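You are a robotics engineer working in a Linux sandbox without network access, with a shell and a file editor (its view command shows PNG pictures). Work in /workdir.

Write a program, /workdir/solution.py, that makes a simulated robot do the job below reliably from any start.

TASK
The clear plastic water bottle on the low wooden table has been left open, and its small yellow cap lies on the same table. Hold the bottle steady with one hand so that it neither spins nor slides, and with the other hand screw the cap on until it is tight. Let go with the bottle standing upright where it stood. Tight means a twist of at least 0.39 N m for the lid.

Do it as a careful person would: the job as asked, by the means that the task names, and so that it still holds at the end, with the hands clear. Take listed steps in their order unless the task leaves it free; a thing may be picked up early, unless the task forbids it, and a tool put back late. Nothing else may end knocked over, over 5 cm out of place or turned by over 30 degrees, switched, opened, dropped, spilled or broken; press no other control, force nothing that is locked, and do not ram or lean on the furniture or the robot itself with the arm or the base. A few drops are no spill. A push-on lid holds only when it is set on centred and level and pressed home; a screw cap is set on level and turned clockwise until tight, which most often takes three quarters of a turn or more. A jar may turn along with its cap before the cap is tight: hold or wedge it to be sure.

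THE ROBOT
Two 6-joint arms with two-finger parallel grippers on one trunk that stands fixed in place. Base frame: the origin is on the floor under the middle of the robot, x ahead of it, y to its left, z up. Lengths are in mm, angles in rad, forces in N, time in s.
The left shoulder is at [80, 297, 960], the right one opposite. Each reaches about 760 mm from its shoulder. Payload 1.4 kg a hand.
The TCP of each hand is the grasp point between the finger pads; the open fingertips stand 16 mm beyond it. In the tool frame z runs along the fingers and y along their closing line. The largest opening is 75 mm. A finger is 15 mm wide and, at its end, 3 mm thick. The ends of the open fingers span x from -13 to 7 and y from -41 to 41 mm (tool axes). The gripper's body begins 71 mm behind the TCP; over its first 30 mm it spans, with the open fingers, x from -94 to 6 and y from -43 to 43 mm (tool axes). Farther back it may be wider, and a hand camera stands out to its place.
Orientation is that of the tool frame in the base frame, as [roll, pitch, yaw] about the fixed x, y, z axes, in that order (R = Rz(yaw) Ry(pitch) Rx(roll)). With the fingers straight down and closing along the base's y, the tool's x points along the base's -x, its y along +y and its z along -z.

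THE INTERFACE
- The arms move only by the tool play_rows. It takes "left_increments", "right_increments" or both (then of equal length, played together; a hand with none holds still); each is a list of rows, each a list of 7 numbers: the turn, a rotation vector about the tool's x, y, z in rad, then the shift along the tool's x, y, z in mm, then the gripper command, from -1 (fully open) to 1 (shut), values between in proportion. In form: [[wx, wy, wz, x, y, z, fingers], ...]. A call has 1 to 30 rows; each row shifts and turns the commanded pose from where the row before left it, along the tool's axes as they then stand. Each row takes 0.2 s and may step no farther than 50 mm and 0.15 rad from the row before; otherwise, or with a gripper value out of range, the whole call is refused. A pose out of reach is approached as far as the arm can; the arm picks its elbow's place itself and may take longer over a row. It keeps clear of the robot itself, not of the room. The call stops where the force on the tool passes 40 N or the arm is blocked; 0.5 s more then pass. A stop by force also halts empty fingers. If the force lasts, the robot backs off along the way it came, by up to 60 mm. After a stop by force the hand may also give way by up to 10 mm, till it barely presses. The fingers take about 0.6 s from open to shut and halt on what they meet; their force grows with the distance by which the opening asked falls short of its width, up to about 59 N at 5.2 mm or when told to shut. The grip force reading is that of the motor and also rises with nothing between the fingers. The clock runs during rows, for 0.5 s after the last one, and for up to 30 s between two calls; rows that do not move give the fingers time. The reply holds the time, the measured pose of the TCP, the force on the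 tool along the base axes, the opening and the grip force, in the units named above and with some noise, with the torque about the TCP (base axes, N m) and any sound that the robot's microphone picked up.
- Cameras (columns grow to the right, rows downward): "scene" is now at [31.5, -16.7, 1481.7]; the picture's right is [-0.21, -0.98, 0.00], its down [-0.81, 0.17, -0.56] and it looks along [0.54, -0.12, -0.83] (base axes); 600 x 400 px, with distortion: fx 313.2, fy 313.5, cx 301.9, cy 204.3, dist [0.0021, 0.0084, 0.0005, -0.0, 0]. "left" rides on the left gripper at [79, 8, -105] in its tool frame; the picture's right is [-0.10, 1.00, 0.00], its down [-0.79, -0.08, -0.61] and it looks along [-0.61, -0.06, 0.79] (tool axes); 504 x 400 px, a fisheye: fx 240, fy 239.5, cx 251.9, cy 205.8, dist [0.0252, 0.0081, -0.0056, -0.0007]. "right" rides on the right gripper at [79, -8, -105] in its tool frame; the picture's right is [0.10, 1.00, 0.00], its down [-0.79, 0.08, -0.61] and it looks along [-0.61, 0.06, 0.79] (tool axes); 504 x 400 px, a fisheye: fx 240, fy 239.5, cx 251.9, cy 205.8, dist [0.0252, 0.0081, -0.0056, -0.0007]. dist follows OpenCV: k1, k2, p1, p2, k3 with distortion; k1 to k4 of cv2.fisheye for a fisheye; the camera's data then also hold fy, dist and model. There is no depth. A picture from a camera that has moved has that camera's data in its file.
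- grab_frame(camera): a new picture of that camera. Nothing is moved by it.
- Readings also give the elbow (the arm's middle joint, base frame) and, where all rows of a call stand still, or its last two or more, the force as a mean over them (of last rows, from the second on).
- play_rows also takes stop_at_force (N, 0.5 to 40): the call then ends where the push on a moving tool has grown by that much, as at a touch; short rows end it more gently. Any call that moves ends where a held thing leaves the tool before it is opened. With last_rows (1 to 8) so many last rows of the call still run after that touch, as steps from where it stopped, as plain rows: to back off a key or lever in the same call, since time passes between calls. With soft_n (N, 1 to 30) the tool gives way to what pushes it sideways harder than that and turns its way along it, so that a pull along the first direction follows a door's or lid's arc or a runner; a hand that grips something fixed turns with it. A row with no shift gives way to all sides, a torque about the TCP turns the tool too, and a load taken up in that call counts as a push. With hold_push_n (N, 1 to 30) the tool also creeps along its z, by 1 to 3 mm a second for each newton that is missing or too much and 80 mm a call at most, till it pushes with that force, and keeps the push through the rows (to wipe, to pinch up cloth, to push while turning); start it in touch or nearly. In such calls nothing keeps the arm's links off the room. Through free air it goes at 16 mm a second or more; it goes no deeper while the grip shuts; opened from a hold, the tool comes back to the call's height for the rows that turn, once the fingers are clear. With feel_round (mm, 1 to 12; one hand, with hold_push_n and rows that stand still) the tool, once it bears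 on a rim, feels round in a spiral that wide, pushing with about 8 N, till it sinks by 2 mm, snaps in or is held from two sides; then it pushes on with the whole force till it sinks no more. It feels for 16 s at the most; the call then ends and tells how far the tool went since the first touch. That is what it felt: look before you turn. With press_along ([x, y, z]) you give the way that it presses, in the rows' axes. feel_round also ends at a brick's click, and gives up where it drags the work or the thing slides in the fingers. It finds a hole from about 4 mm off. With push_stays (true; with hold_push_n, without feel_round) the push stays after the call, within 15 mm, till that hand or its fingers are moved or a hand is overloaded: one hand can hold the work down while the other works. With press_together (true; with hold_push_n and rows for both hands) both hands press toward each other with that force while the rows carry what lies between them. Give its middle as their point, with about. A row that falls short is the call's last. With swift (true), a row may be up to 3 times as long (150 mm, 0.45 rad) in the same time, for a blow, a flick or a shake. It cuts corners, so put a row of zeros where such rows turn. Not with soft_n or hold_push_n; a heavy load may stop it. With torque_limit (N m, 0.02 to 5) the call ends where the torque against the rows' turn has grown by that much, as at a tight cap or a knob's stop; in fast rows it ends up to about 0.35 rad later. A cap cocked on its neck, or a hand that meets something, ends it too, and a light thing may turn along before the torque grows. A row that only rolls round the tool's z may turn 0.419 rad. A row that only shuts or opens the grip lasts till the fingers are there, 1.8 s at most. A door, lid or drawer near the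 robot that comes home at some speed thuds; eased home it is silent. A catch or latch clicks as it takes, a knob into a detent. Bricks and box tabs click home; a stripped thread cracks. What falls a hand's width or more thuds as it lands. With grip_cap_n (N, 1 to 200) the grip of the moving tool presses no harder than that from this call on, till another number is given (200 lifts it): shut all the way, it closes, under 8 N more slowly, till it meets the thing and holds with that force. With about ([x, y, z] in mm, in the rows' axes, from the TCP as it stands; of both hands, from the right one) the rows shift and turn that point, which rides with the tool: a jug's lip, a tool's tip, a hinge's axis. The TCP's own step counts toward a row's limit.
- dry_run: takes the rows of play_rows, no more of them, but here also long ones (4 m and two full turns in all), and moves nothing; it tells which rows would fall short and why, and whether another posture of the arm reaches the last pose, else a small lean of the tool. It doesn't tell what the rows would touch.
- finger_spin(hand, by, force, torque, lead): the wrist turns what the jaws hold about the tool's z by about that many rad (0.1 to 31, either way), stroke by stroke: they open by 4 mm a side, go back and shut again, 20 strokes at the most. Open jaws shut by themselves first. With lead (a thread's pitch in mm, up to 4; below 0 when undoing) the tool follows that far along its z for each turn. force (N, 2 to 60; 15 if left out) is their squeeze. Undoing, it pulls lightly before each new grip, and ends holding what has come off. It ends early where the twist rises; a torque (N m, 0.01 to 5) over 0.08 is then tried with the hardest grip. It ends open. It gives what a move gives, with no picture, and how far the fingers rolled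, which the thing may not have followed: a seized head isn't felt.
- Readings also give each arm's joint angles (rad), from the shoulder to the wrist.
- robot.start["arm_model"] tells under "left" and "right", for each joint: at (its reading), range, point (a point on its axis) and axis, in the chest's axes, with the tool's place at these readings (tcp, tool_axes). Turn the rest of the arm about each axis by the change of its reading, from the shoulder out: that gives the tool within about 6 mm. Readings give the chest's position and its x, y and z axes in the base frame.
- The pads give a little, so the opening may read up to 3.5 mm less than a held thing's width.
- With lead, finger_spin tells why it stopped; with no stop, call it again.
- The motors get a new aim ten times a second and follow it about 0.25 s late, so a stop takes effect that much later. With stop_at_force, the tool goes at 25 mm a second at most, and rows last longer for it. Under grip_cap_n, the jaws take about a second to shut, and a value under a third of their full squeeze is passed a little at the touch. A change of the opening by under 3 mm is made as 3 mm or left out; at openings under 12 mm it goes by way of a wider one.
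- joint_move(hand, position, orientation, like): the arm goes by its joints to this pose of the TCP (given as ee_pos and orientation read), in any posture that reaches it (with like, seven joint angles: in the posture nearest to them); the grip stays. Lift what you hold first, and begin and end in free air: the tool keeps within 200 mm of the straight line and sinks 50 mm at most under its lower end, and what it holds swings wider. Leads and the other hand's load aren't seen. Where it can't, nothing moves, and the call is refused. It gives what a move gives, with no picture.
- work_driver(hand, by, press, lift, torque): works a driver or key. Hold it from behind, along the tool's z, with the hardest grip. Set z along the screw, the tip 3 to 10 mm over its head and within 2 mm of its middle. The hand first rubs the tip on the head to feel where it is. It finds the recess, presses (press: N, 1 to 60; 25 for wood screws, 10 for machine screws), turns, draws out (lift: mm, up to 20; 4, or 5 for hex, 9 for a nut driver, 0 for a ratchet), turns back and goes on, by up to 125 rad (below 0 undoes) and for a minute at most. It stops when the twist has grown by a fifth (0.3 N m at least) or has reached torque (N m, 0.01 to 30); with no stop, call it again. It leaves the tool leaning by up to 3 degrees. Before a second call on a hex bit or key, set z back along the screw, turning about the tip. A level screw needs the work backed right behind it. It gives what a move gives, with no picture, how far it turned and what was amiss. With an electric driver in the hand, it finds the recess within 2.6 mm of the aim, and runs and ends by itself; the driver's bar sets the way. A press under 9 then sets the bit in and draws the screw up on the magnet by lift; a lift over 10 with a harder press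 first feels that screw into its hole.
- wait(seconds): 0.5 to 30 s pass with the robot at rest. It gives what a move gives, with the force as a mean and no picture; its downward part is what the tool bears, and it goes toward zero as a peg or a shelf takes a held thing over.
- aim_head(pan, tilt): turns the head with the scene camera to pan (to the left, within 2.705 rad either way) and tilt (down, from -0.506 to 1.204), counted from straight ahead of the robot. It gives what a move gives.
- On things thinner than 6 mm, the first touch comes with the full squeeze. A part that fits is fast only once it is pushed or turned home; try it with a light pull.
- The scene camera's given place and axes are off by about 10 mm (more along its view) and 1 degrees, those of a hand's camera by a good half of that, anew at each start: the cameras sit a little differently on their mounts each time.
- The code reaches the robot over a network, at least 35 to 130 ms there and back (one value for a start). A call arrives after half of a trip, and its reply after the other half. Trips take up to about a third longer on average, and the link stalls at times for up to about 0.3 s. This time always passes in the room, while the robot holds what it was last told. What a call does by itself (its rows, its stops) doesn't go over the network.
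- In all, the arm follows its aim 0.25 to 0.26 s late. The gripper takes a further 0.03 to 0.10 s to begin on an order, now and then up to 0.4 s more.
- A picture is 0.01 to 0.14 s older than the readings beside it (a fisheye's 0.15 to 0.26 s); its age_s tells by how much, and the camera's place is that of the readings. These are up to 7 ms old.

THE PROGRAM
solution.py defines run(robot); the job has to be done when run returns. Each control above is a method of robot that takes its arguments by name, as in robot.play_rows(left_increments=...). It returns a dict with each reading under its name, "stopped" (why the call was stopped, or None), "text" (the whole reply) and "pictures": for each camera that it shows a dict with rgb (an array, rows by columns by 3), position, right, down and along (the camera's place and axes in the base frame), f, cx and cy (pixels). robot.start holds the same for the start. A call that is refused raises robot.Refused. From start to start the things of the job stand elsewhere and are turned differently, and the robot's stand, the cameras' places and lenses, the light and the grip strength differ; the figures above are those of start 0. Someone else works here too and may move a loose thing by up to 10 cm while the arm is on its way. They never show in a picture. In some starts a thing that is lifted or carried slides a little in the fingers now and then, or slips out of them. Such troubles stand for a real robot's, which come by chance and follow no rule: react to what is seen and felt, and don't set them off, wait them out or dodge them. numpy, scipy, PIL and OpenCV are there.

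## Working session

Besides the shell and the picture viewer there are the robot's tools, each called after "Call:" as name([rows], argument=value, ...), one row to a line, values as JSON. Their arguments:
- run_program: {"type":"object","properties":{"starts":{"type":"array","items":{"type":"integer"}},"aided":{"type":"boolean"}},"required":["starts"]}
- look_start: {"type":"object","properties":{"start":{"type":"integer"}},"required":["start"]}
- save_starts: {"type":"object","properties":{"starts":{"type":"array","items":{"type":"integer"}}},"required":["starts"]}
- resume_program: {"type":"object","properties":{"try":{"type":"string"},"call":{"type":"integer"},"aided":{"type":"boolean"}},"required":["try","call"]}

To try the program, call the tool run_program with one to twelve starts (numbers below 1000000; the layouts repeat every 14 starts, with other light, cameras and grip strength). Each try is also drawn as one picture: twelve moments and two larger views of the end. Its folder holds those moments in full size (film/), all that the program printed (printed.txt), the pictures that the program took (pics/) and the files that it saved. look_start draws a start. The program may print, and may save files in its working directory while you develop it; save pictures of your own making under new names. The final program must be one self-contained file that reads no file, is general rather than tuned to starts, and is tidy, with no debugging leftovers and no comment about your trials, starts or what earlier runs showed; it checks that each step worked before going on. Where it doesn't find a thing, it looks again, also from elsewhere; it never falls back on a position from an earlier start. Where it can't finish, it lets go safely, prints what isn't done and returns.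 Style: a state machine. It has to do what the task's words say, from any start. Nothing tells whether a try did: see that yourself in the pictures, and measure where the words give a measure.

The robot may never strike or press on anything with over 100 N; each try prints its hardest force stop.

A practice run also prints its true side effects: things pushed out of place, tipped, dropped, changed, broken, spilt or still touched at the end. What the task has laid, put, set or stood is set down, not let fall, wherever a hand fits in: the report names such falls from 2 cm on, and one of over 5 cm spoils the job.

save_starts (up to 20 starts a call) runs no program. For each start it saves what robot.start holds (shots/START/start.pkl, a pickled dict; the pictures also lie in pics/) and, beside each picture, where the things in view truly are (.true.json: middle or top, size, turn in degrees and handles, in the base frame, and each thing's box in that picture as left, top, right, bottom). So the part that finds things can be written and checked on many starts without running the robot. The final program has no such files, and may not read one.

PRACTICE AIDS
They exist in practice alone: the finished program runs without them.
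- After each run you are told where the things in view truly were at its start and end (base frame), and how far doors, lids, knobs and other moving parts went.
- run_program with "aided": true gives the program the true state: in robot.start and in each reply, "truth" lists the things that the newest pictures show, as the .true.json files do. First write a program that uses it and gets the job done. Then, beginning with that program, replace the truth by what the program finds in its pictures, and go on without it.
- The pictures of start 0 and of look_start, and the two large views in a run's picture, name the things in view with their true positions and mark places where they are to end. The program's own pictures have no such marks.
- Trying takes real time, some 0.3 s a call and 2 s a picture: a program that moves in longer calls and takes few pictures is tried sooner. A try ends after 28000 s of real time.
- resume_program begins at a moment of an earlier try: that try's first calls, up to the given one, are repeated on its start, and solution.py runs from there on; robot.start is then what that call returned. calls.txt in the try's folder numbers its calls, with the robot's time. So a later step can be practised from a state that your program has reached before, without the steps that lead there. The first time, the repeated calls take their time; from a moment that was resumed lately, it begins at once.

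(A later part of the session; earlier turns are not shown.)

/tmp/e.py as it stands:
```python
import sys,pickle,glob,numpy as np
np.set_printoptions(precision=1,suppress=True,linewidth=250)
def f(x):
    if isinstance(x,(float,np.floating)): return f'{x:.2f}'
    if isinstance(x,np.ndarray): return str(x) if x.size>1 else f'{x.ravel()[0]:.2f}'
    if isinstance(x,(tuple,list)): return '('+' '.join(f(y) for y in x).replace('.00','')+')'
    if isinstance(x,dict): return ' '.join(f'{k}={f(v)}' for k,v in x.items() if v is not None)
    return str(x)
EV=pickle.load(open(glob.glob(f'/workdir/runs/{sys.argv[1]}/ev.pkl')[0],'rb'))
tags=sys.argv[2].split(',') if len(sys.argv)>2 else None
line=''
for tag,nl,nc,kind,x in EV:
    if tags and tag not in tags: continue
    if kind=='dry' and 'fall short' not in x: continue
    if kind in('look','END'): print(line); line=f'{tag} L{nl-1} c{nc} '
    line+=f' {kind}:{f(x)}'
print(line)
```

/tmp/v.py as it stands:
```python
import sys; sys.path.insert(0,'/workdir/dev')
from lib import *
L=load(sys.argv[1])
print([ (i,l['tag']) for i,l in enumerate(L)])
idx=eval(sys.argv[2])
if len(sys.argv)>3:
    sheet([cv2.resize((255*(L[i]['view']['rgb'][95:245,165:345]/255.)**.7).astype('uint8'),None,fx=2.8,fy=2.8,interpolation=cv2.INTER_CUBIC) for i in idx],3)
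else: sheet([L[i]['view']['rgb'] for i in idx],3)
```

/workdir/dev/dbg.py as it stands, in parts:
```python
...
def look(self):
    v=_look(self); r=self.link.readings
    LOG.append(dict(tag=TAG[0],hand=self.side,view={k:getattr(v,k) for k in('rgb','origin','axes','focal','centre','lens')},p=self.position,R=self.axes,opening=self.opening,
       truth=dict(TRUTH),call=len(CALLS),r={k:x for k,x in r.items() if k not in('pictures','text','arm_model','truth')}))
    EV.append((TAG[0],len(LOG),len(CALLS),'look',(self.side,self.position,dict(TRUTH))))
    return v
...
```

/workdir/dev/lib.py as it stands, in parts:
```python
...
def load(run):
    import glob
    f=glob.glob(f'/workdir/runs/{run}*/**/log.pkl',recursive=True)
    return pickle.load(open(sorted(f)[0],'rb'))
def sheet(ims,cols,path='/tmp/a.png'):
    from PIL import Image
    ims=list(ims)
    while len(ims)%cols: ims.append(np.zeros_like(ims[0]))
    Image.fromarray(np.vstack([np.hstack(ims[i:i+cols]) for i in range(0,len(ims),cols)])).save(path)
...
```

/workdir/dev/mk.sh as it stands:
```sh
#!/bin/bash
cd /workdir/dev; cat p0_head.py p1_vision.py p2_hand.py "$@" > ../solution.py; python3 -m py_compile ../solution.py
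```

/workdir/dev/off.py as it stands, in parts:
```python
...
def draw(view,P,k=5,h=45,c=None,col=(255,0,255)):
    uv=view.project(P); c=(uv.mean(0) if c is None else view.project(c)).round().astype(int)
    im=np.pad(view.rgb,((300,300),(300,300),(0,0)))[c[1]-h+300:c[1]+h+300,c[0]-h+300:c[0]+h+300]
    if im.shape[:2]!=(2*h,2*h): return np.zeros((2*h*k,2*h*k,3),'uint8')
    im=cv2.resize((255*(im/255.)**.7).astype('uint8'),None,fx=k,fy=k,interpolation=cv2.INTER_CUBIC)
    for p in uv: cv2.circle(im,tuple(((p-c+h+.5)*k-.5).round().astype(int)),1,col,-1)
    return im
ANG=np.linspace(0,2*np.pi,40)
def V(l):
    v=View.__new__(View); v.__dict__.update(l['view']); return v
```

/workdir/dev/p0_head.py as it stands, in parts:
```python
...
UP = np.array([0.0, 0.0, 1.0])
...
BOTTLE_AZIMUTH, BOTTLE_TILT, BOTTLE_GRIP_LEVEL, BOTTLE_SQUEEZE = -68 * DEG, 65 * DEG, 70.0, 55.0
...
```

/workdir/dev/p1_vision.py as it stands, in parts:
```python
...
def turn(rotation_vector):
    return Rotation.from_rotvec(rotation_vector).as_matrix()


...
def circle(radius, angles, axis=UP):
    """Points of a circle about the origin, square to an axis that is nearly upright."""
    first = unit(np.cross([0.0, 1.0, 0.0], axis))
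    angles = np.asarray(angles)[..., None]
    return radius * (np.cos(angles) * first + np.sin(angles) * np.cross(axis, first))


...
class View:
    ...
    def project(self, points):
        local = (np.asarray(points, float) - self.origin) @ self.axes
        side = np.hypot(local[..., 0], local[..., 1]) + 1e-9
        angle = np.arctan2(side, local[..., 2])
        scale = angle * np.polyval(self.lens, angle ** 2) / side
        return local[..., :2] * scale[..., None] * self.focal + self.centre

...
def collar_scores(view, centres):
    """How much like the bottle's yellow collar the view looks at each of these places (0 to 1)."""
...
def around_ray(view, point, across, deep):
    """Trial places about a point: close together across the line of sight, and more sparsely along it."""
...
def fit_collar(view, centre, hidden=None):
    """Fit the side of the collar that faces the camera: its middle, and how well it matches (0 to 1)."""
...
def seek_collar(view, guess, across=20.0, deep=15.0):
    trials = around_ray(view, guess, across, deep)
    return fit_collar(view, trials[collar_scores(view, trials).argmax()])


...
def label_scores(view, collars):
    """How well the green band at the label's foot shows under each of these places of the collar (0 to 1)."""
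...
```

```bash
cd /workdir; cat > /tmp/m.py <<'E'
import sys,pickle,glob,numpy as np,collections
np.set_printoptions(precision=1,suppress=True,linewidth=250)
D=collections.defaultdict(list)
for f in sorted(glob.glob(f'/workdir/runs/{sys.argv[1]}*/ev.pkl')):
    for tag,nl,nc,kind,x in pickle.load(open(f,'rb')):
        if kind=='miss': D[tag].append(x)
for k,v in D.items():
    v=np.array(v); n=np.linalg.norm(v,axis=1); print(k,len(v),'mean',v.mean(0),'sd',v.std(0),'med/90/max',np.percentile(n,[50,90,100]))
E
python3 /tmp/m.py 017; python3 /tmp/e.py 017_start3 locate_bottle,hold_bottle | cut -c1-420; python3 /tmp/e.py 017_start3 aim_cap,set_on | cut -c1-620;  python3 /tmp/e.py 017_start8 aim_cap,set_on | cut -c1-620
```

```text
locate_bottle 6 mean [-0.9  0.4 -1. ] sd [0.8 0.6 0.7] med/90/max [1.8 2.5 2.9]
hold_bottle 32 mean [-0.2  0.3 -0.1] sd [1.3 0.8 1. ] med/90/max [1.7 2.7 3.6]
locate_cap 4 mean [-0.2 -0.3  0. ] sd [1.6 0.7 1. ] med/90/max [1.8 2.4 2.6]
take_cap 32 mean [-0.4  0.  -0.5] sd [1.6 1.2 1.4] med/90/max [1.8 4.2 5.7]
find_neck 12 mean [-1.4 -1.  -1. ] sd [0.6 1.  1.2] med/90/max [2.2 3.8 4.3]
turn_cap 25 mean [-0.9  0.3  1.4] sd [0.9 0.8 1.2] med/90/max [2.  3.5 4.6]
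regrip 25 mean [ 0.2  0.1 -0. ] sd [1.  1.2 1.8] med/90/max [1.4 3.7 6.1]
let_go 16 mean [-1.3 -0.7 -3.7] sd [1.1 1.8 4.6] med/90/max [ 3.3  9.7 16.1]
set_on 2 mean [-0.3 -1.5 -3.5] sd [0.9 0.3 1.1] med/90/max [3.9 4.9 5.1]
 miss:[-1.4  0.5 -0.7]
locate_bottle L2 c4  look:(left [412.3 263.3 744.7] water bottle=((491 176 556) 158 0) lid=((490 -70 456) 180 0)) find_bottle:[493.2 173.  648. ] fit_collar:([498.  165.4 644.2] 0.98) update:(True [495.5 169.8 646.6])
locate_bottle L2 c4  END:twist=0.00 miss:[-2.9  0.5 -1.3]
hold_bottle L3 c6  look:(left [433.1 318.9 715.5] water bottle=((491 176 556) 158 0) lid=((490 -70 456) 180 0)) seek_collar:([491.  166.3 649.4] 0.99) update:(True [487.7 177.4 650.8]) miss:[ 0.6  1.  -0.3]
hold_bottle L4 c8  look:(left [432.6 317.8 640.5] water bottle=((491 176 556) 158 0) lid=((490 -70 456) 180 0)) seek_collar:([495.1 155.5 654.1] 0.97) update:(True [487.3 176.8 650.8]) miss:[ 0.4 -0.6  1.2]
hold_bottle L5 c10  look:(left [443.3 287.6 552. ] water bottle=((491 176 556) 158 0) lid=((490 -70 456) 180 0)) seek_collar:([493.5 147.3 654.1] 0.82) update:(True [488.1 165.3 647. ]) miss:[ 0.7 -0.3  0.1] settle:0.44
hold_bottle L6 c13  look:(left [464.9 222.3 519. ] water bottle=((491 176 556) 158 0) lid=((490 -70 456) 180 0)) label_scores:[0.  0.  0.  0.  0.1 0.1 0.1 0.1 0.1 0.1 0.1 0.1 0.1 0.1 0.1 0.1 0.1 0.1 0.1 0.1 0. ] miss:[-1.8 -0.1 -1.7] miss:[-1.7 -0.8  0. ]
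hold_bottle L6 c16  END:twist=0.00 miss:[-1.6 -0.2 -1.4]
locate_bottle L7 c18  look:(left [411.7 262.6 744.3] water bottle=((491 176 556) 158 0) lid=((490 -70 456) 180 0)) find_bottle:[493.9 170.9 649.5] fit_collar:([494.3 170.  649.3] 0.99) update:(True [494.1 170.4 649.5])
locate_bottle L7 c18  END:twist=0.00 miss:[-2.2  0.5 -0.3]
hold_bottle L8 c20  look:(left [432.  319.4 719.2] water bottle=((491 176 556) 158 0) lid=((490 -70 456) 180 0)) seek_collar:([490.7 169.1 649. ] 0.99) update:(True [490.8 170.8 649.4]) miss:[ 0.7  1.  -0.3]
hold_bottle L9 c22  look:(left [435.7 310.9 638.9] water bottle=((491 176 556) 158 0) lid=((490 -70 456) 180 0)) seek_collar:([500.6 143.4 657.1] 0.99) update:(True [489.  174.3 651.4]) miss:[-0.   0.2 -1. ]
hold_bottle L10 c24  look:(left [444.  285.7 550.4] water bottle=((491 176 556) 158 0) lid=((490 -70 456) 180 0)) seek_collar:([492.3 152.3 651.7] 0.76) update:(True [489.4 163.6 647.8]) miss:[-0.3 -0.7 -0.2] settle:1.08
hold_bottle L11 c27  look:(left [467.  221.6 520.1] water bottle=((491 176 556) 158 0) lid=((490 -70 456) 180 0)) label_scores:[0.  0.  0.1 0.  0.1 0.  0.1 0.1 0.1 0.1 0.1 0.1 0.1 0.1 0.1 0.1 0.1 0.  0.1 0.1 0.1] miss:[-1.7  0.1 -2. ] miss:[-1.2  0.1 -0.6]
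hold_bottle L11 c30  END:twist=0.00 miss:[-1.8 -0.1 -0.4]
locate_bottle L12 c32  look:(left [411.8 262.6 744.8] water bottle=((491 176 556) 158 0) lid=((490 -70 456) 180 0)) find_bottle:[493.8 171.  649.7] fit_collar:([495.7 167.6 647.8] 0.99) update:(True [494.6 169.6 648.9])
locate_bottle L12 c32  END:twist=0.00 miss:[-1.9 -0.  -0.9]
hold_bottle L13 c34  look:(left [433. 318. 718.] water bottle=((491 176 556) 158 0) lid=((490 -70 456) 180 0)) seek_collar:([491.1 168.8 649.1] 0.99) update:(True [490.8 171.2 649.6]) miss:[ 1.8  0.3 -0.5]
hold_bottle L14 c36  look:(left [436.4 310.5 639.1] water bottle=((491 176 556) 158 0) lid=((490 -70 456) 180 0)) seek_collar:([498.7 146.7 656.1] 0.98) update:(True [488.8 174.  651.2]) miss:[ 0.8 -0.1  1.6]
hold_bottle L15 c38  look:(left [444.7 285.1 552.8] water bottle=((491 176 556) 158 0) lid=((490 -70 456) 180 0)) seek_collar:([485.3 182.2 650.2] 0.96) update:(True [487.1 177.5 652.3]) miss:[ 2.8 -0.5  2.3] settle:1.27
hold_bottle L16 c44  look:(left [462.9 235.3 523.5] water bottle=((491 176 556) 158 0) lid=((490 -70 456) 180 0)) label_scores:[0.3 0.3 0.4 0.3 0.3 0.4 0.4 0.5 0.5 0.6 0.7 0.6 0.6 0.4 0.4 0.3 0.1 0.1 0.1 0.1 0.1] miss:[-0.5 -0.3 -0.1] settle:0.58
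hold_bottle L16 c46  END:twist=0.00
 settle:1.04
aim_cap L24 c72  look:(right [494.6 161.9 676.4] water bottle=((493 176 557) 158 0) lid=((491 172 674) -152 1)) seek_collar:([502.5 173.  640.6] 0.93) update:(True [501.6 171.5 641.2]) fit_outline:([500.3 168.2 665.8] [0. 0. 1.] 1) settle:1.79
aim_cap L25 c77  look:(right [493.9 164.3 675.5] water bottle=((493 175 557) 158 0) lid=((492 172 672) -153 0)) seek_collar:([502.1 175.4 640.4] 0.92) update:(True [501.1 172.9 641.2]) fit_outline:([499.6 170.5 664.7] [0. 0. 1.] 1)
aim_cap L25 c77  END:held=[ 1.7 -0.  13.6] tilt=45.00 twist=0.00 stroke=[66. 20.] neck=[501.1 172.9 641.2] settle:0.97 off:[-1.   0.8 22.3] off:[ 0.9 -1.8 21.1] off:[ 2.7  0.9 20.2] off:[ 6.6  0.1 20.6]
set_on L26 c82  look:(right [499.8 170.8 671.8] water bottle=((493 175 557) 158 0) lid=((496 181 670) -153 2)) seek_collar:([501.6 171.3 640.3] 0.90) gap_over_collar:14.10 miss:[-1.2 -1.7 -4.7] off:[ 4.2 -0.6 35.3]
set_on L26 c83  END:held=[ 1.7 -0.  13.6] tilt=45.00 twist=0.00 stroke=[66. 20.] neck=[501.1 172.9 641.2] settle:0.96
aim_cap L27 c88  look:(right [490.7 161.6 674.3] water bottle=((493 175 557) 158 0) lid=((488 171 672) -153 0)) seek_collar:([500.7 172.1 641. ] 0.91) update:(True [501.  172.6 641. ]) fit_outline:([496.3 167.8 663.7] [-0. -0.  1.] 0.93) settle:1.41
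aim_cap L28 c90  look:(right [492.1 162.6 674.1] water bottle=((493 175 557) 158 0) lid=((489 172 671) -153 1)) seek_collar:([503.  173.1 640.9] 0.92) update:(True [501.8 172.4 641.2]) fit_outline:([497.7 168.9 663.5] [-0. -0.  1.] 0.85)
aim_cap L28 c90  END:held=[ 1.5 -0.  13.4] tilt=45.00 twist=0.00 stroke=[66. 20.] neck=[501.8 172.4 641.2] settle:1.47 off:[-2.9 -0.9 21.8] off:[-1.5  0.2 20.5] off:[-0.8 -2.  18.1] off:[-0.8  1.9 15.2] off:[-0.8 -0.8 13.4]
set_on L29 c96  look:(right [496.1 164.8 664.9] water bottle=((493 175 557) 158 0) lid=((493 174 663) -153 0)) seek_collar:([502.3 172.  640. ] 0.93) gap_over_collar:5.72
set_on L29 c96  END:held=[ 1.5 -0.  13.4] tilt=45.00 twist=0.00 stroke=[66. 20.] neck=[501.8 172.4 641.2]
 settle:0.39
aim_cap L14 c39  look:(right [453.2 115.  684.7] water bottle=((457 117 556) -153 0) lid=((454 114 673) -153 0)) seek_collar:([461.7 124.6 648.5] 0.92) update:(True [460.4 123.1 649.3]) fit_outline:([457.8 120.2 673.6] [0. 0. 1.] 0.97) settle:1.38
aim_cap L15 c40  look:(right [453.2 115.1 684.8] water bottle=((457 117 556) -153 0) lid=((454 114 673) -153 0)) seek_collar:([462.6 125.8 648. ] 0.89) update:(True [460.9 123.7 649. ]) fit_outline:([457.8 120.3 673.8] [0. 0. 1.] 0.97)
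aim_cap L15 c40  END:held=[ 2.8  0.  12.7] tilt=45.00 twist=0.00 stroke=[80. 30.] neck=[460.9 123.7 649. ] off:[-2.9  0.2 23.9] settle:1.08 off:[ 0.6 -0.2 23. ] off:[ 2.  -0.2 22.2] off:[ 3.3 -0.2 21.3] off:[ 6.2  1.5 21.5]
set_on L16 c46  look:(right [459.1 124.  681.3] water bottle=((457 117 556) -153 0) lid=((460 124 670) -153 2)) seek_collar:([460.7 121.4 649.8] 0.92) gap_over_collar:14.72 miss:[ 0.6 -1.2 -2.4] off:[ 5.8  0.2 39. ]
set_on L16 c47  END:held=[ 2.8  0.  12.7] tilt=45.00 twist=0.00 stroke=[80. 30.] neck=[460.9 123.7 649. ] settle:2.53
aim_cap L17 c52  look:(right [451.2 112.1 681.7] water bottle=((457 117 556) -153 0) lid=((451 112 670) -153 0)) seek_collar:([463.2 122.3 649.3] 0.93) update:(True [462.  122.7 649.2]) fit_outline:([455.9 117.2 670.3] [0. 0. 1.] 1) settle:1.56
aim_cap L18 c57  look:(right [451.6 112.7 683.3] water bottle=((457 116 556) -153 0) lid=((452 112 671) -153 1)) seek_collar:([467.5 128.6 646.2] 0.93) update:(True [462.9 123.5 648.7]) fit_outline:([456.1 117.8 672.6] [-0. -0.  1.] 0.90)
aim_cap L18 c57  END:held=[ 2.6  0.  12.5] tilt=45.00 twist=0.00 stroke=[80. 30.] neck=[462.9 123.5 648.7] off:[-2.5 -1.7 27. ] off:[-7.5  1.9 21.1] off:[-7.  -0.4 22.5] settle:0.84 off:[-5.8  0.8 21.6] off:[-4.  -0.6 21.4] off:[-2.9 -0.6 17.3] off:[-3.5  1.6 15.2] off:[-2.7  0.3 14.8]
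set_on L19 c66  look:(right [456.2 116.5 674.2] water bottle=((458 116 557) -153 0) lid=((457 116 663) -154 0)) seek_collar:([461.  122.1 649. ] 0.96) gap_over_collar:6.04
set_on L19 c66  END:held=[ 2.6  0.  12.5] tilt=45.00 twist=0.00 stroke=[80. 30.] neck=[462.9 123.5 648.7]
```

```bash
cd /workdir; python3 /tmp/v.py 017_start3 "[3,4,5,6,15,16]" >/dev/null; cat dev/off.py
```

```text
import pickle, json, glob, sys
exec(open('/workdir/dev/p0_head.py').read()); exec(open('/workdir/dev/p1_vision.py').read())
from lib import load, sheet, shot, truth, fk
np.set_printoptions(precision=2,suppress=True,linewidth=220)
def rpose(r,h): return np.array(r[h+'_ee_pos']),Rotation.from_euler('xyz',r[h+'_orientation']).as_matrix()
def calib(pic,r,h):
    v=View(pic); p,Rr=rpose(r,h); tm,Rm=Rr.T@(v.origin-p),Rr.T@v.axes
    s=camera_shift(v.placed(tm,Rm),r[h+'_width']); return tm+s,Rm
def world(pic,r,h,mount):
    v=View(pic); p,Rr=rpose(r,h); A,F=true_axes(v,8*DEG); R=A@mount[1].T
    return v.placed(p+R@mount[0],A),turn_vector(R@Rr.T)
def draw(view,P,k=5,h=45,c=None,col=(255,0,255)):
    uv=view.project(P); c=(uv.mean(0) if c is None else view.project(c)).round().astype(int)
    im=np.pad(view.rgb,((300,300),(300,300),(0,0)))[c[1]-h+300:c[1]+h+300,c[0]-h+300:c[0]+h+300]
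    if im.shape[:2]!=(2*h,2*h): return np.zeros((2*h*k,2*h*k,3),'uint8')
    im=cv2.resize((255*(im/255.)**.7).astype('uint8'),None,fx=k,fy=k,interpolation=cv2.INTER_CUBIC)
    for p in uv: cv2.circle(im,tuple(((p-c+h+.5)*k-.5).round().astype(int)),1,col,-1)
    return im
ANG=np.linspace(0,2*np.pi,40)
def V(l):
    v=View.__new__(View); v.__dict__.update(l['view']); return v
```

View /tmp/a.png

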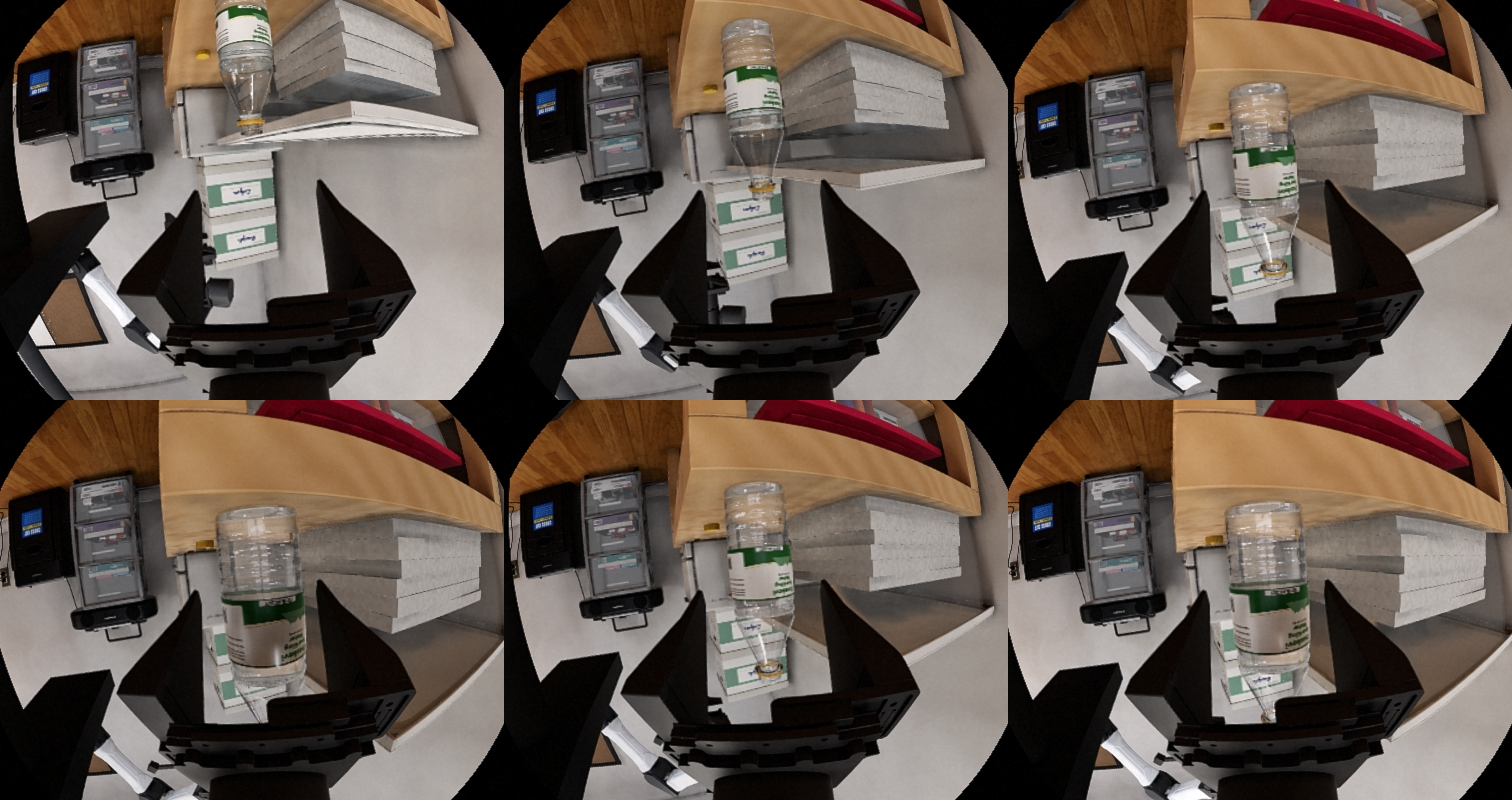

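```bash
cd /workdir/dev; cat > e18.py <<'E'
from off import *
import os
np.set_printoptions(precision=1)
T=turn(BOTTLE_AZIMUTH*UP); ims=[]
for f in sorted(glob.glob('/workdir/runs/01[4567]_*/ev.pkl')):
    EV=pickle.load(open(f,'rb')); L=pickle.load(open(f.replace('ev.pkl','log.pkl'),'rb')); s=''; k=0
    for tag,nl,nc,kind,x in EV:
        if tag=='hold_bottle' and kind=='seek_collar':
            t=np.array(L[nl-1]['truth']['water bottle'][0])+[0,0,198-106]; s+=f' {(x[0]-t)@T} {x[1]:.2f}'; k+=1
            if k%3==0:
                v=V(L[nl-1]); ims.append(draw(v,x[0]+circle(15.3,ANG),k=4,h=26))
        if tag=='hold_bottle' and kind=='update' and k%3==0: s+=f' => {(x[1]-t)@T}'
        if tag=='hold_bottle' and kind=='label_scores': print(f.split('/')[-2],s,x.max().round(2)); s=''
sheet(ims,7)
E
python3 e18.py
```

```text
014_start10  [13.4  2.4 -4.9] 0.99 [20.5  1.7 -2. ] 0.99 [ 3.4  2.6 -4.6] 0.98 => [ 5.8  2.5 -3.5] 0.45
014_start10  [20.7  2.3 -6.3] 0.99 [28.4  1.9 -0.9] 0.98 [-1.9  2.5 -7.7] 0.98 => [ 6.2  2.3 -3.6] 0.58
014_start3  [15.7 -3.9 -0.1] 0.99 [20.5 -3.7  6.4] 0.98 [-9.  -3.4  1.1] 0.94 => [-4.  -3.4  3.5] 0.65
015_start0  [16.2 -1.6  1.8] 0.99 [26.9 -1.9  6.7] 0.98 [19.1 -3.2 14. ] 0.95 => [ 0.  -2.2  3.9] 0.85
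015_start1  [8.4 1.9 3.8] 0.99 [5.9 1.4 6.4] 0.98 [ 3.  -0.9  7.3] 0.95 => [-1.4 -0.2  5.1] 0.92
015_start2  [13.8 -4.   3.2] 0.99 [19.3 -3.4  7.4] 0.98 [ 0.8 -5.   4.6] 0.97 => [ 1.  -4.5  4.7] 0.78
015_start3  [14.9 -2.7  0.5] 0.99 [34.8 -4.3  8.7] 0.98 [-7.  -3.2  2.4] 0.97 => [-3.8 -3.1  3.8] 0.73
015_start4  [ 8.6 -3.2 -0.6] 0.99 [ 9.1 -1.9  3.6] 0.99 [-0.1 -1.1  3.8] 0.97 => [-3.6 -1.1  2. ] 0.99
015_start5  [20.4 -1.8  0.4] 0.99 [13.5 -0.   4.8] 0.98 [ 9.2 -2.4  8. ] 0.98 => [ 1.  -1.5  3.6] 1.0
016_start11  [17.3 -5.9  1.5] 0.99 [34.4 -4.9  8.3] 0.98 [ 0.3 -5.6  2.4] 0.97 => [ 2.5 -5.5  3.4] 0.95
016_start12  [31.5 -0.3 -8.7] 0.99 [44.9 -1.5 -0.5] 0.97 [15.4  0.8 -1.8] 0.96 => [ 6.4  0.9 -6.2] 0.97
016_start6  [16.8 -1.   0.2] 0.99 [24.1 -1.   5. ] 0.98 [-9.8 -0.7 -5.6] 0.94 => [ 3.3 -0.8  1.5] 0.99
016_start7  [15.5 -2.7  4.2] 0.99 [ 6.3 -5.4  6.2] 0.99 [-10.   -5.6  -0.9] 0.98 => [ 5.3 -5.6  6.7] 0.93
016_start8  [17.3 -0.3 -3.4] 0.99 [18.7 -0.7  0.8] 0.99 [ 8.6 -0.1  1. ] 0.94 => [ 4.5 -0.2 -1. ] 0.91
016_start9  [21.3 -1.7  0.8] 0.99 [21.9 -2.3  6.5] 0.98 [13.6 -2.9 12.3] 0.97 => [-2. -2.  4.] 1.0
017_start11  [12.  -5.   2.5] 0.99 [19.9 -3.2  5.4] 0.99 [13.  -5.5  9.5] 0.96 => [ 3.  -4.7  3.8] 0.9
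017_start12  [23.2 -0.7 -7.1] 0.99 [24.9  0.1 -3.1] 0.99 [ 8.1  0.5 -5.9] 0.96 => [ 6.4  0.5 -6.4] 0.98
017_start3  [ 8.9 -3.6  1.4] 0.99 [20.5 -3.9  6.1] 0.97 [27.6 -8.4  6.1] 0.82 => [ 8.8 -6.6 -1. ] 0.15
017_start3  [ 6.2 -2.8  1. ] 0.99 [33.8 -3.3  9.1] 0.99 [22.5 -7.7  3.7] 0.76 => [10.9 -6.1 -0.2] 0.14
017_start3  [ 6.7 -2.6  1.1] 0.99 [30.  -3.8  8.1] 0.98 [-7.9 -3.   2.2] 0.96 => [-2.9 -3.   4.3] 0.67
017_start8  [24.4  0.9 -4.8] 0.98 [23.  -0.2  0.7] 0.99 [-4.9 -0.6 -6.3] 0.98 => [ 4.7 -0.5 -1.5] 0.92
```

View /tmp/a.png

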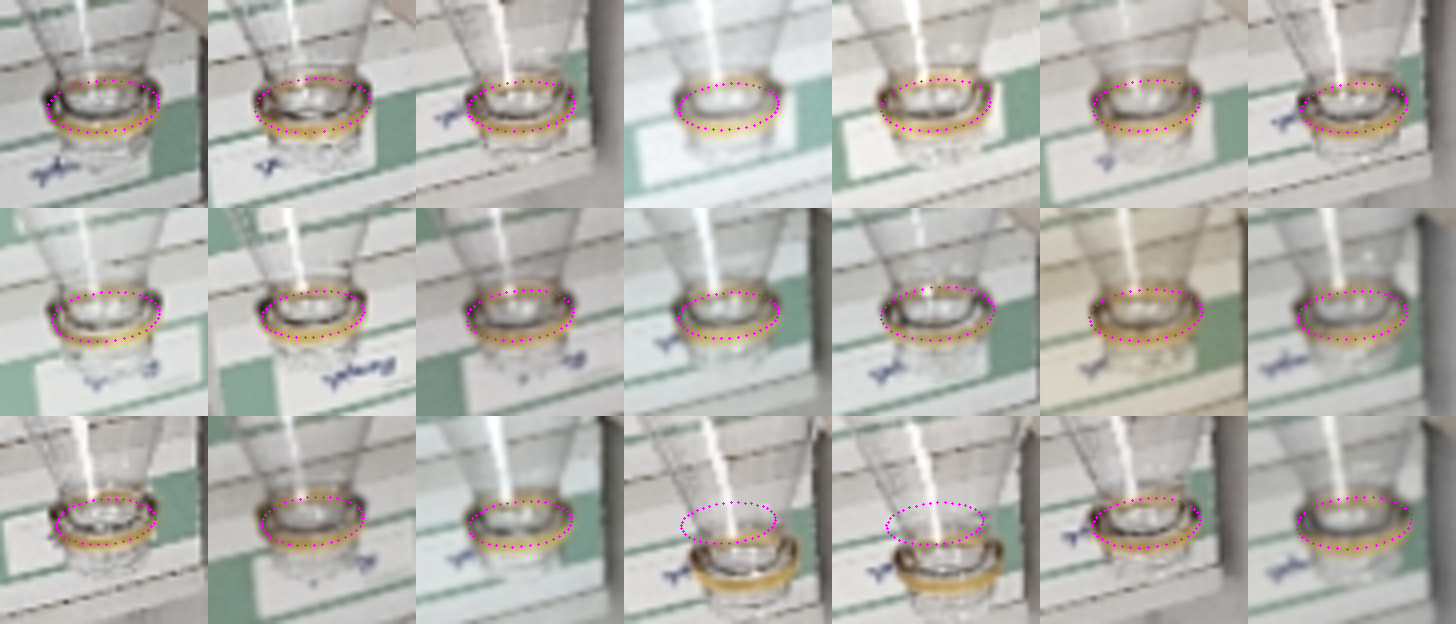

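```bash
cd /workdir/dev; cat > /tmp/rep.py <<'E'
class F:
    def __init__(s,n): s.n='/workdir/dev/'+n; s.s=open(s.n).read()
    def __enter__(s): return s
    def __exit__(s,t,*a):
        if t is None: open(s.n,'w').write(s.s)
    def __call__(s,a,b):
        assert s.s.count(a)==1,(a,s.s.count(a)); s.s=s.s.replace(a,b)
    def between(s,a,b,new):
        i=s.s.index(a); j=s.s.index(b,i); s.s=s.s[:i]+new+s.s[j:]
E
python3 - <<'E'
import sys; sys.path.insert(0,'/tmp')
from rep import F
with F('p1_vision.py') as r:
    r('''    trials = around_ray(view, guess, across, deep)
    return fit_collar(view, trials[collar_scores(view, trials).argmax()])
''','''    """Find the collar near a guess. Its far side shows through the neck, so a doubtful match is not the last."""
    trials = around_ray(view, guess, across, deep)
    pixels, scores, fits = view.project(trials), collar_scores(view, trials), []
    for _ in range(3):
        fits.append(fit_collar(view, trials[scores.argmax()]))
        if fits[-1][1] > 0.88:
            break
        scores[np.linalg.norm(pixels - pixels[scores.argmax()], axis=1) < 6] = -1
    return max(fits, key=lambda fit: fit[1])
''')
    r("def fit_collar(view, centre, hidden=None):","def fit_collar(view, centre):")
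    r('''        mask = cv2.dilate(mask, cv2.getStructuringElement(cv2.MORPH_ELLIPSE, (9, 9))) > 0
        rows, columns = np.nonzero(mask if hidden is None else mask & ~hidden)
        if len(rows) < 50:
            return centre, 0.0
''','''        rows, columns = np.nonzero(cv2.dilate(mask, cv2.getStructuringElement(cv2.MORPH_ELLIPSE, (9, 9))))
''')
with F('p3_job.py') as r:
    r("if match < 0.7 or not self.bottle.update","if match < 0.85 or not self.bottle.update")
    r('''        scores = label_scores(hand.look(), self.bottle.position + asides[:, None] * np.cross(UP, ahead))
''','''        view, collars = hand.look(), self.bottle.position + asides[:, None] * np.cross(UP, ahead)
        scores = np.max([label_scores(view, collars + up * UP) for up in (-4, 0, 4)], axis=0)
''')
    r("(3.5, 6.5, 0.5, 9.0, -2.0, 5.0)","(6.0, 9.0, 3.0, 6.0, 12.0, 0.0)")
    r("for _ in range(7):\n            off","for _ in range(10):\n            off")
E
./mk.sh p3_job.py dbg.py; cat > e19.py <<'E'
from off import *
import time
L=load('017_start3')
for i,g in ((5,[487.3,176.8,650.8]),(10,[489,174.3,651.4])):
    t=time.time(); print(seek_collar(V(L[i]),np.array(g)),time.time()-t)
E
python3 e19.py
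```

```text
(array([487.04, 177.26, 653.14]), 0.9467895984040025) 0.14142513275146484
(array([487.33, 176.91, 653.31]), 0.9605036518340203) 0.12038540840148926
```

Call:
run_program(starts=[101,202,303,404,505,606,707,808,909,1010], aided=true)

```text
start 101: the program ran to its end; ended at 237 s after 208 calls; force stops 0; side effects: none; picture: runs/018_start101/film.png
truly, at the start (base frame, mm): water bottle middle [491.0, 176.0, 556.0], turned 158.0 degrees; lid middle [490.0, -70.0, 456.0], turned 180.0 degrees
truly, at the end (base frame, mm): water bottle middle [493.0, 174.0, 556.0], turned 158.0 degrees; lid middle [493.0, 174.0, 660.0], turned -58.0 degrees; paper bundle middle [774.0, 88.0, 566.0], turned -88.0 degrees; paper bundle middle [771.0, 88.0, 546.0], turned -90.0 degrees; storage bin lid middle [772.0, -35.0, 645.0], turned 180.0 degrees; paper bundle middle [770.0, 86.0, 525.0], turned -90.0 degrees; paper bundle middle [775.0, 89.0, 506.0], turned -90.0 degrees; paper bundle middle [772.0, 89.0, 485.0], turned -90.0 degrees; paper bundle middle [773.0, 87.0, 463.0], turned -89.0 degrees; storage bin middle [772.0, -35.0, 550.0], turned 180.0 degrees
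Done: the cap is tight, at about 0.62 N m, and the bottle stands free.
.. S T regrip T T T regrip T T T T turn_cap check_home let_go

start 202: the program ran to its end; ended at 165 s after 142 calls; force stops 0; side effects: none; picture: runs/018_start202/film.png
truly, at the start (base frame, mm): water bottle middle [512.0, 77.0, 556.0], turned 75.0 degrees; lid middle [490.0, -20.0, 456.0], turned 180.0 degrees; printer front door middle [461.0, -455.0, 598.0], turned to -0.0 degrees (shut 0.0, open 88.0)
truly, at the end (base frame, mm): water bottle middle [514.0, 76.0, 556.0], turned 75.0 degrees; lid middle [514.0, 76.0, 660.0], turned -74.0 degrees; storage bin lid middle [772.0, 15.0, 645.0], turned 180.0 degrees; paper bundle middle [774.0, 138.0, 566.0], turned -88.0 degrees; paper bundle middle [771.0, 138.0, 546.0], turned -90.0 degrees; paper bundle middle [770.0, 136.0, 525.0], turned -90.0 degrees; storage bin middle [772.0, 15.0, 550.0], turned 180.0 degrees; paper bundle middle [775.0, 139.0, 506.0], turned -90.0 degrees; paper bundle middle [773.0, -107.0, 564.0], turned -88.0 degrees; paper bundle middle [772.0, 139.0, 485.0], turned -90.0 degrees; paper bundle middle [773.0, -105.0, 540.0], turned -89.0 degrees; paper bundle middle [773.0, 137.0, 463.0], turned -89.0 degrees; paper bundle middle [770.0, -106.0, 515.0], turned -91.0 degrees; paper bundle middle [775.0, -105.0, 490.0], turned -89.0 degrees; paper bundle middle [772.0, -104.0, 465.0], turned -89.0 degrees
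truly, parts that move: printer front door turns from 0 (shut) to 88 (open) degrees: -0 at the start, -0 to -0 on the way, -0 at the end
Done: the cap is tight, at about 0.57 N m, and the bottle stands free.
.. S T T T T turn_cap check_home let_go

start 303: the program ran to its end; ended at 174 s after 155 calls; force stops 0; side effects: none; picture: runs/018_start303/film.png
truly, at the start (base frame, mm): water bottle middle [483.0, 121.0, 556.0], turned 49.0 degrees; lid middle [490.0, -120.0, 456.0], turned 180.0 degrees; storage bin lid middle [772.0, -85.0, 645.0], turned 180.0 degrees; printer front door middle [461.0, -555.0, 598.0], turned to -0.0 degrees (shut 0.0, open 88.0); paper bundle middle [773.0, -207.0, 564.0], turned -88.0 degrees; paper bundle middle [773.0, -205.0, 540.0], turned -89.0 degrees
truly, at the end (base frame, mm): water bottle middle [487.0, 120.0, 556.0], turned 48.0 degrees; lid middle [487.0, 120.0, 660.0], turned -55.0 degrees; paper bundle middle [774.0, 38.0, 566.0], turned -88.0 degrees; paper bundle middle [771.0, 38.0, 546.0], turned -90.0 degrees; storage bin lid middle [772.0, -85.0, 645.0], turned 180.0 degrees; paper bundle middle [770.0, 36.0, 525.0], turned -90.0 degrees; paper bundle middle [775.0, 39.0, 506.0], turned -90.0 degrees; paper bundle middle [772.0, 39.0, 485.0], turned -90.0 degrees; paper bundle middle [773.0, 37.0, 463.0], turned -89.0 degrees; storage bin middle [772.0, -85.0, 550.0], turned 180.0 degrees
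truly, parts that move: printer front door turns from 0 (shut) to 88 (open) degrees: -0 at the start, -0 to -0 on the way, -0 at the end
Done: the cap is tight, at about 0.59 N m, and the bottle stands free.
.. S T T T T T turn_cap check_home let_go

start 404: the program ran to its end; ended at 196 s after 178 calls; force stops 0; side effects: none; picture: runs/018_start404/film.png
truly, at the start (base frame, mm): water bottle middle [447.0, 155.0, 556.0], turned -126.0 degrees
truly, at the end (base frame, mm): water bottle middle [449.0, 154.0, 556.0], turned -124.0 degrees; lid middle [449.0, 154.0, 660.0], turned -51.0 degrees; paper bundle middle [724.0, 88.0, 566.0], turned -88.0 degrees; storage bin lid middle [722.0, -35.0, 645.0], turned 180.0 degrees; paper bundle middle [721.0, 88.0, 546.0], turned -90.0 degrees; paper bundle middle [720.0, 86.0, 525.0], turned -90.0 degrees; paper bundle middle [725.0, 89.0, 506.0], turned -90.0 degrees; paper bundle middle [722.0, 89.0, 485.0], turned -90.0 degrees; storage bin middle [722.0, -35.0, 550.0], turned 180.0 degrees; paper bundle middle [723.0, 87.0, 463.0], turned -89.0 degrees
Done: the cap is tight, at about 0.55 N m, and the bottle stands free.
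.. S T T T T T T T T turn_cap check_home let_go

start 505: the program ran to its end; ended at 182 s after 161 calls; force stops 0; side effects: none; picture: runs/018_start505/film.png
truly, at the start (base frame, mm): water bottle middle [430.0, 140.0, 556.0], turned 115.0 degrees; lid middle [440.0, -20.0, 456.0], turned 180.0 degrees; storage bin lid middle [722.0, 15.0, 645.0], turned 180.0 degrees; paper bundle middle [723.0, -107.0, 564.0], turned -88.0 degrees; printer front door middle [411.0, -455.0, 598.0], turned to -0.0 degrees (shut 0.0, open 88.0)
truly, at the end (base frame, mm): water bottle middle [424.0, 137.0, 556.0], turned 113.0 degrees; lid middle [424.0, 137.0, 660.0], turned -61.0 degrees; storage bin lid middle [722.0, 15.0, 645.0], turned 180.0 degrees; paper bundle middle [724.0, 138.0, 566.0], turned -88.0 degrees; paper bundle middle [721.0, 138.0, 546.0], turned -90.0 degrees; paper bundle middle [720.0, 136.0, 525.0], turned -90.0 degrees; paper bundle middle [725.0, 139.0, 506.0], turned -90.0 degrees; storage bin middle [722.0, 15.0, 550.0], turned 180.0 degrees; paper bundle middle [722.0, 139.0, 485.0], turned -90.0 degrees; paper bundle middle [723.0, 137.0, 463.0], turned -89.0 degrees; paper bundle middle [723.0, -107.0, 564.0], turned -88.0 degrees; paper bundle middle [723.0, -105.0, 540.0], turned -89.0 degrees
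truly, parts that move: printer front door turns from 0 (shut) to 88 (open) degrees: -0 at the start, -0 to -0 on the way, -0 at the end
Done: the cap is tight, at about 0.60 N m, and the bottle stands free.
.. S T T T T T turn_cap check_home let_go

start 606: the program ran to its end; ended at 166 s after 146 calls; force stops 0; side effects: none; picture: runs/018_start606/film.png
truly, at the start (base frame, mm): water bottle middle [495.0, -17.0, 556.0], turned -12.0 degrees; lid middle [490.0, -120.0, 456.0], turned 180.0 degrees
truly, at the end (base frame, mm): water bottle middle [492.0, -20.0, 556.0], turned -9.0 degrees; lid middle [492.0, -20.0, 660.0], turned -74.0 degrees; storage bin lid middle [772.0, -85.0, 645.0], turned 180.0 degrees; paper bundle middle [774.0, 38.0, 566.0], turned -88.0 degrees; paper bundle middle [771.0, 38.0, 546.0], turned -90.0 degrees; paper bundle middle [770.0, 36.0, 525.0], turned -90.0 degrees; storage bin middle [772.0, -85.0, 550.0], turned 180.0 degrees; paper bundle middle [775.0, 39.0, 506.0], turned -90.0 degrees; paper bundle middle [773.0, -207.0, 564.0], turned -88.0 degrees; paper bundle middle [772.0, 39.0, 485.0], turned -90.0 degrees; paper bundle middle [773.0, -205.0, 540.0], turned -89.0 degrees; paper bundle middle [773.0, 37.0, 463.0], turned -89.0 degrees; paper bundle middle [770.0, -206.0, 515.0], turned -91.0 degrees; paper bundle middle [775.0, -205.0, 490.0], turned -89.0 degrees
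truly, parts that move: printer front door turns from 0 (shut) to 88 (open) degrees: -0 at the start, -0 to -0 on the way, -0 at the end
Done: the cap is tight, at about 0.66 N m, and the bottle stands free.
.. S T T T T turn_cap check_home let_go

start 707: the program ran to its end; ended at 164 s after 143 calls; force stops 0; side effects: none; picture: runs/018_start707/film.png
truly, at the start (base frame, mm): water bottle middle [451.0, 23.0, 556.0], turned 87.0 degrees; lid middle [440.0, -120.0, 456.0], turned 180.0 degrees; storage bin lid middle [722.0, -85.0, 645.0], turned 180.0 degrees; paper bundle middle [721.0, 38.0, 546.0], turned -90.0 degrees; paper bundle middle [723.0, -207.0, 564.0], turned -88.0 degrees
truly, at the end (base frame, mm): water bottle middle [453.0, 21.0, 556.0], turned 86.0 degrees; lid middle [453.0, 21.0, 660.0], turned -54.0 degrees; storage bin lid middle [722.0, -85.0, 645.0], turned 180.0 degrees; paper bundle middle [724.0, 38.0, 566.0], turned -88.0 degrees; paper bundle middle [721.0, 38.0, 546.0], turned -90.0 degrees; paper bundle middle [720.0, 36.0, 525.0], turned -90.0 degrees; paper bundle middle [725.0, 39.0, 506.0], turned -90.0 degrees; storage bin middle [722.0, -85.0, 550.0], turned 180.0 degrees; paper bundle middle [722.0, 39.0, 485.0], turned -90.0 degrees; paper bundle middle [723.0, -207.0, 564.0], turned -88.0 degrees; paper bundle middle [723.0, 37.0, 463.0], turned -89.0 degrees; paper bundle middle [723.0, -205.0, 540.0], turned -89.0 degrees; paper bundle middle [720.0, -206.0, 515.0], turned -91.0 degrees; paper bundle middle [725.0, -205.0, 490.0], turned -89.0 degrees
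truly, parts that move: printer front door turns from 0 (shut) to 88 (open) degrees: -0 at the start, -0 to -0 on the way, -0 at the end
Done: the cap is tight, at about 0.61 N m, and the bottle stands free.
.. S T T T T turn_cap check_home let_go

start 808: the program ran to its end; ended at 175 s after 149 calls; force stops 0; side effects: none; picture: runs/018_start808/film.png
truly, at the start (base frame, mm): water bottle middle [466.0, 29.0, 556.0], turned -3.0 degrees; lid middle [440.0, -70.0, 456.0], turned 180.0 degrees; storage bin lid middle [722.0, -35.0, 645.0], turned 180.0 degrees
truly, at the end (base frame, mm): water bottle middle [466.0, 30.0, 556.0], turned -3.0 degrees; lid middle [466.0, 30.0, 660.0], turned -66.0 degrees; storage bin lid middle [722.0, -35.0, 645.0], turned 180.0 degrees; paper bundle middle [724.0, 88.0, 566.0], turned -88.0 degrees; paper bundle middle [721.0, 88.0, 546.0], turned -90.0 degrees; paper bundle middle [720.0, 86.0, 525.0], turned -90.0 degrees; storage bin middle [722.0, -35.0, 550.0], turned 180.0 degrees; paper bundle middle [725.0, 89.0, 506.0], turned -90.0 degrees; paper bundle middle [723.0, -157.0, 564.0], turned -88.0 degrees; paper bundle middle [722.0, 89.0, 485.0], turned -90.0 degrees; paper bundle middle [723.0, -155.0, 540.0], turned -89.0 degrees; paper bundle middle [723.0, 87.0, 463.0], turned -89.0 degrees; paper bundle middle [720.0, -156.0, 515.0], turned -91.0 degrees; paper bundle middle [725.0, -155.0, 490.0], turned -89.0 degrees; paper bundle middle [722.0, -154.0, 465.0], turned -89.0 degrees
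truly, parts that move: printer front door turns from 0 (shut) to 88 (open) degrees: -0 at the start, -0 to -0 on the way, -0 at the end
Done: the cap is tight, at about 0.64 N m, and the bottle stands free.
.. S T T T T T turn_cap check_home let_go

start 909: the program ran to its end; ended at 198 s after 165 calls; force stops 0; side effects: none; picture: runs/018_start909/film.png
truly, at the start (base frame, mm): water bottle middle [450.0, 70.0, 556.0], turned 69.0 degrees; storage bin lid middle [722.0, -85.0, 645.0], turned 180.0 degrees; lid middle [440.0, -120.0, 456.0], turned 180.0 degrees; paper bundle middle [723.0, -207.0, 564.0], turned -88.0 degrees; paper bundle middle [721.0, 38.0, 546.0], turned -90.0 degrees
truly, at the end (base frame, mm): water bottle middle [452.0, 69.0, 556.0], turned 69.0 degrees; lid middle [452.0, 69.0, 660.0], turned -54.0 degrees; storage bin lid middle [722.0, -85.0, 645.0], turned 180.0 degrees; paper bundle middle [724.0, 38.0, 566.0], turned -88.0 degrees; paper bundle middle [721.0, 38.0, 546.0], turned -90.0 degrees; paper bundle middle [720.0, 36.0, 525.0], turned -90.0 degrees; paper bundle middle [725.0, 39.0, 506.0], turned -90.0 degrees; paper bundle middle [722.0, 39.0, 485.0], turned -90.0 degrees; storage bin middle [722.0, -85.0, 550.0], turned 180.0 degrees; paper bundle middle [723.0, 37.0, 463.0], turned -89.0 degrees; paper bundle middle [723.0, -207.0, 564.0], turned -88.0 degrees
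Done: the cap is tight, at about 0.56 N m, and the bottle stands free.
.. S T T T T T turn_cap check_home let_go

start 1010: the program ran to its end; ended at 174 s after 155 calls; force stops 0; side effects: none; picture: runs/018_start1010/film.png
truly, at the start (base frame, mm): water bottle middle [413.0, 29.0, 556.0], turned -168.0 degrees; storage bin lid middle [672.0, -35.0, 645.0], turned 180.0 degrees; paper bundle middle [670.0, 86.0, 525.0], turned -90.0 degrees; lid middle [390.0, -70.0, 456.0], turned 180.0 degrees; paper bundle middle [675.0, 89.0, 506.0], turned -90.0 degrees; printer front door middle [361.0, -505.0, 598.0], turned to -0.0 degrees (shut 0.0, open 88.0); printed page middle [525.0, -505.0, 655.0], its own corners [[385.0, -397.0, 655.0], [385.0, -613.0, 655.0], [664.0, -613.0, 655.0], [664.0, -397.0, 655.0]], 100% lying open; paper bundle middle [672.0, 89.0, 485.0], turned -90.0 degrees; storage bin middle [672.0, -35.0, 550.0], turned 180.0 degrees; paper bundle middle [673.0, 87.0, 463.0], turned -89.0 degrees; paper bundle middle [670.0, -156.0, 515.0], turned -91.0 degrees
truly, at the end (base frame, mm): water bottle middle [418.0, 29.0, 556.0], turned -168.0 degrees; lid middle [418.0, 29.0, 660.0], turned -78.0 degrees; storage bin lid middle [672.0, -35.0, 645.0], turned 180.0 degrees; paper bundle middle [674.0, 88.0, 566.0], turned -88.0 degrees; paper bundle middle [671.0, 88.0, 546.0], turned -90.0 degrees; paper bundle middle [670.0, 86.0, 525.0], turned -90.0 degrees; storage bin middle [672.0, -35.0, 550.0], turned 180.0 degrees; paper bundle middle [675.0, 89.0, 506.0], turned -90.0 degrees; paper bundle middle [673.0, -157.0, 564.0], turned -88.0 degrees; paper bundle middle [672.0, 89.0, 485.0], turned -90.0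 degrees; paper bundle middle [673.0, -155.0, 540.0], turned -89.0 degrees; paper bundle middle [673.0, 87.0, 463.0], turned -89.0 degrees; paper bundle middle [670.0, -156.0, 515.0], turned -91.0 degrees; paper bundle middle [675.0, -155.0, 490.0], turned -89.0 degrees; paper bundle middle [672.0, -154.0, 465.0], turned -89.0 degrees
truly, parts that move: printer front door turns from 0 (shut) to 88 (open) degrees: -0 at the start, -0 to -0 on the way, -0 at the end
Done: the cap is tight, at about 0.63 N m, and the bottle stands free.
.. S T T T T T turn_cap check_home let_go
```

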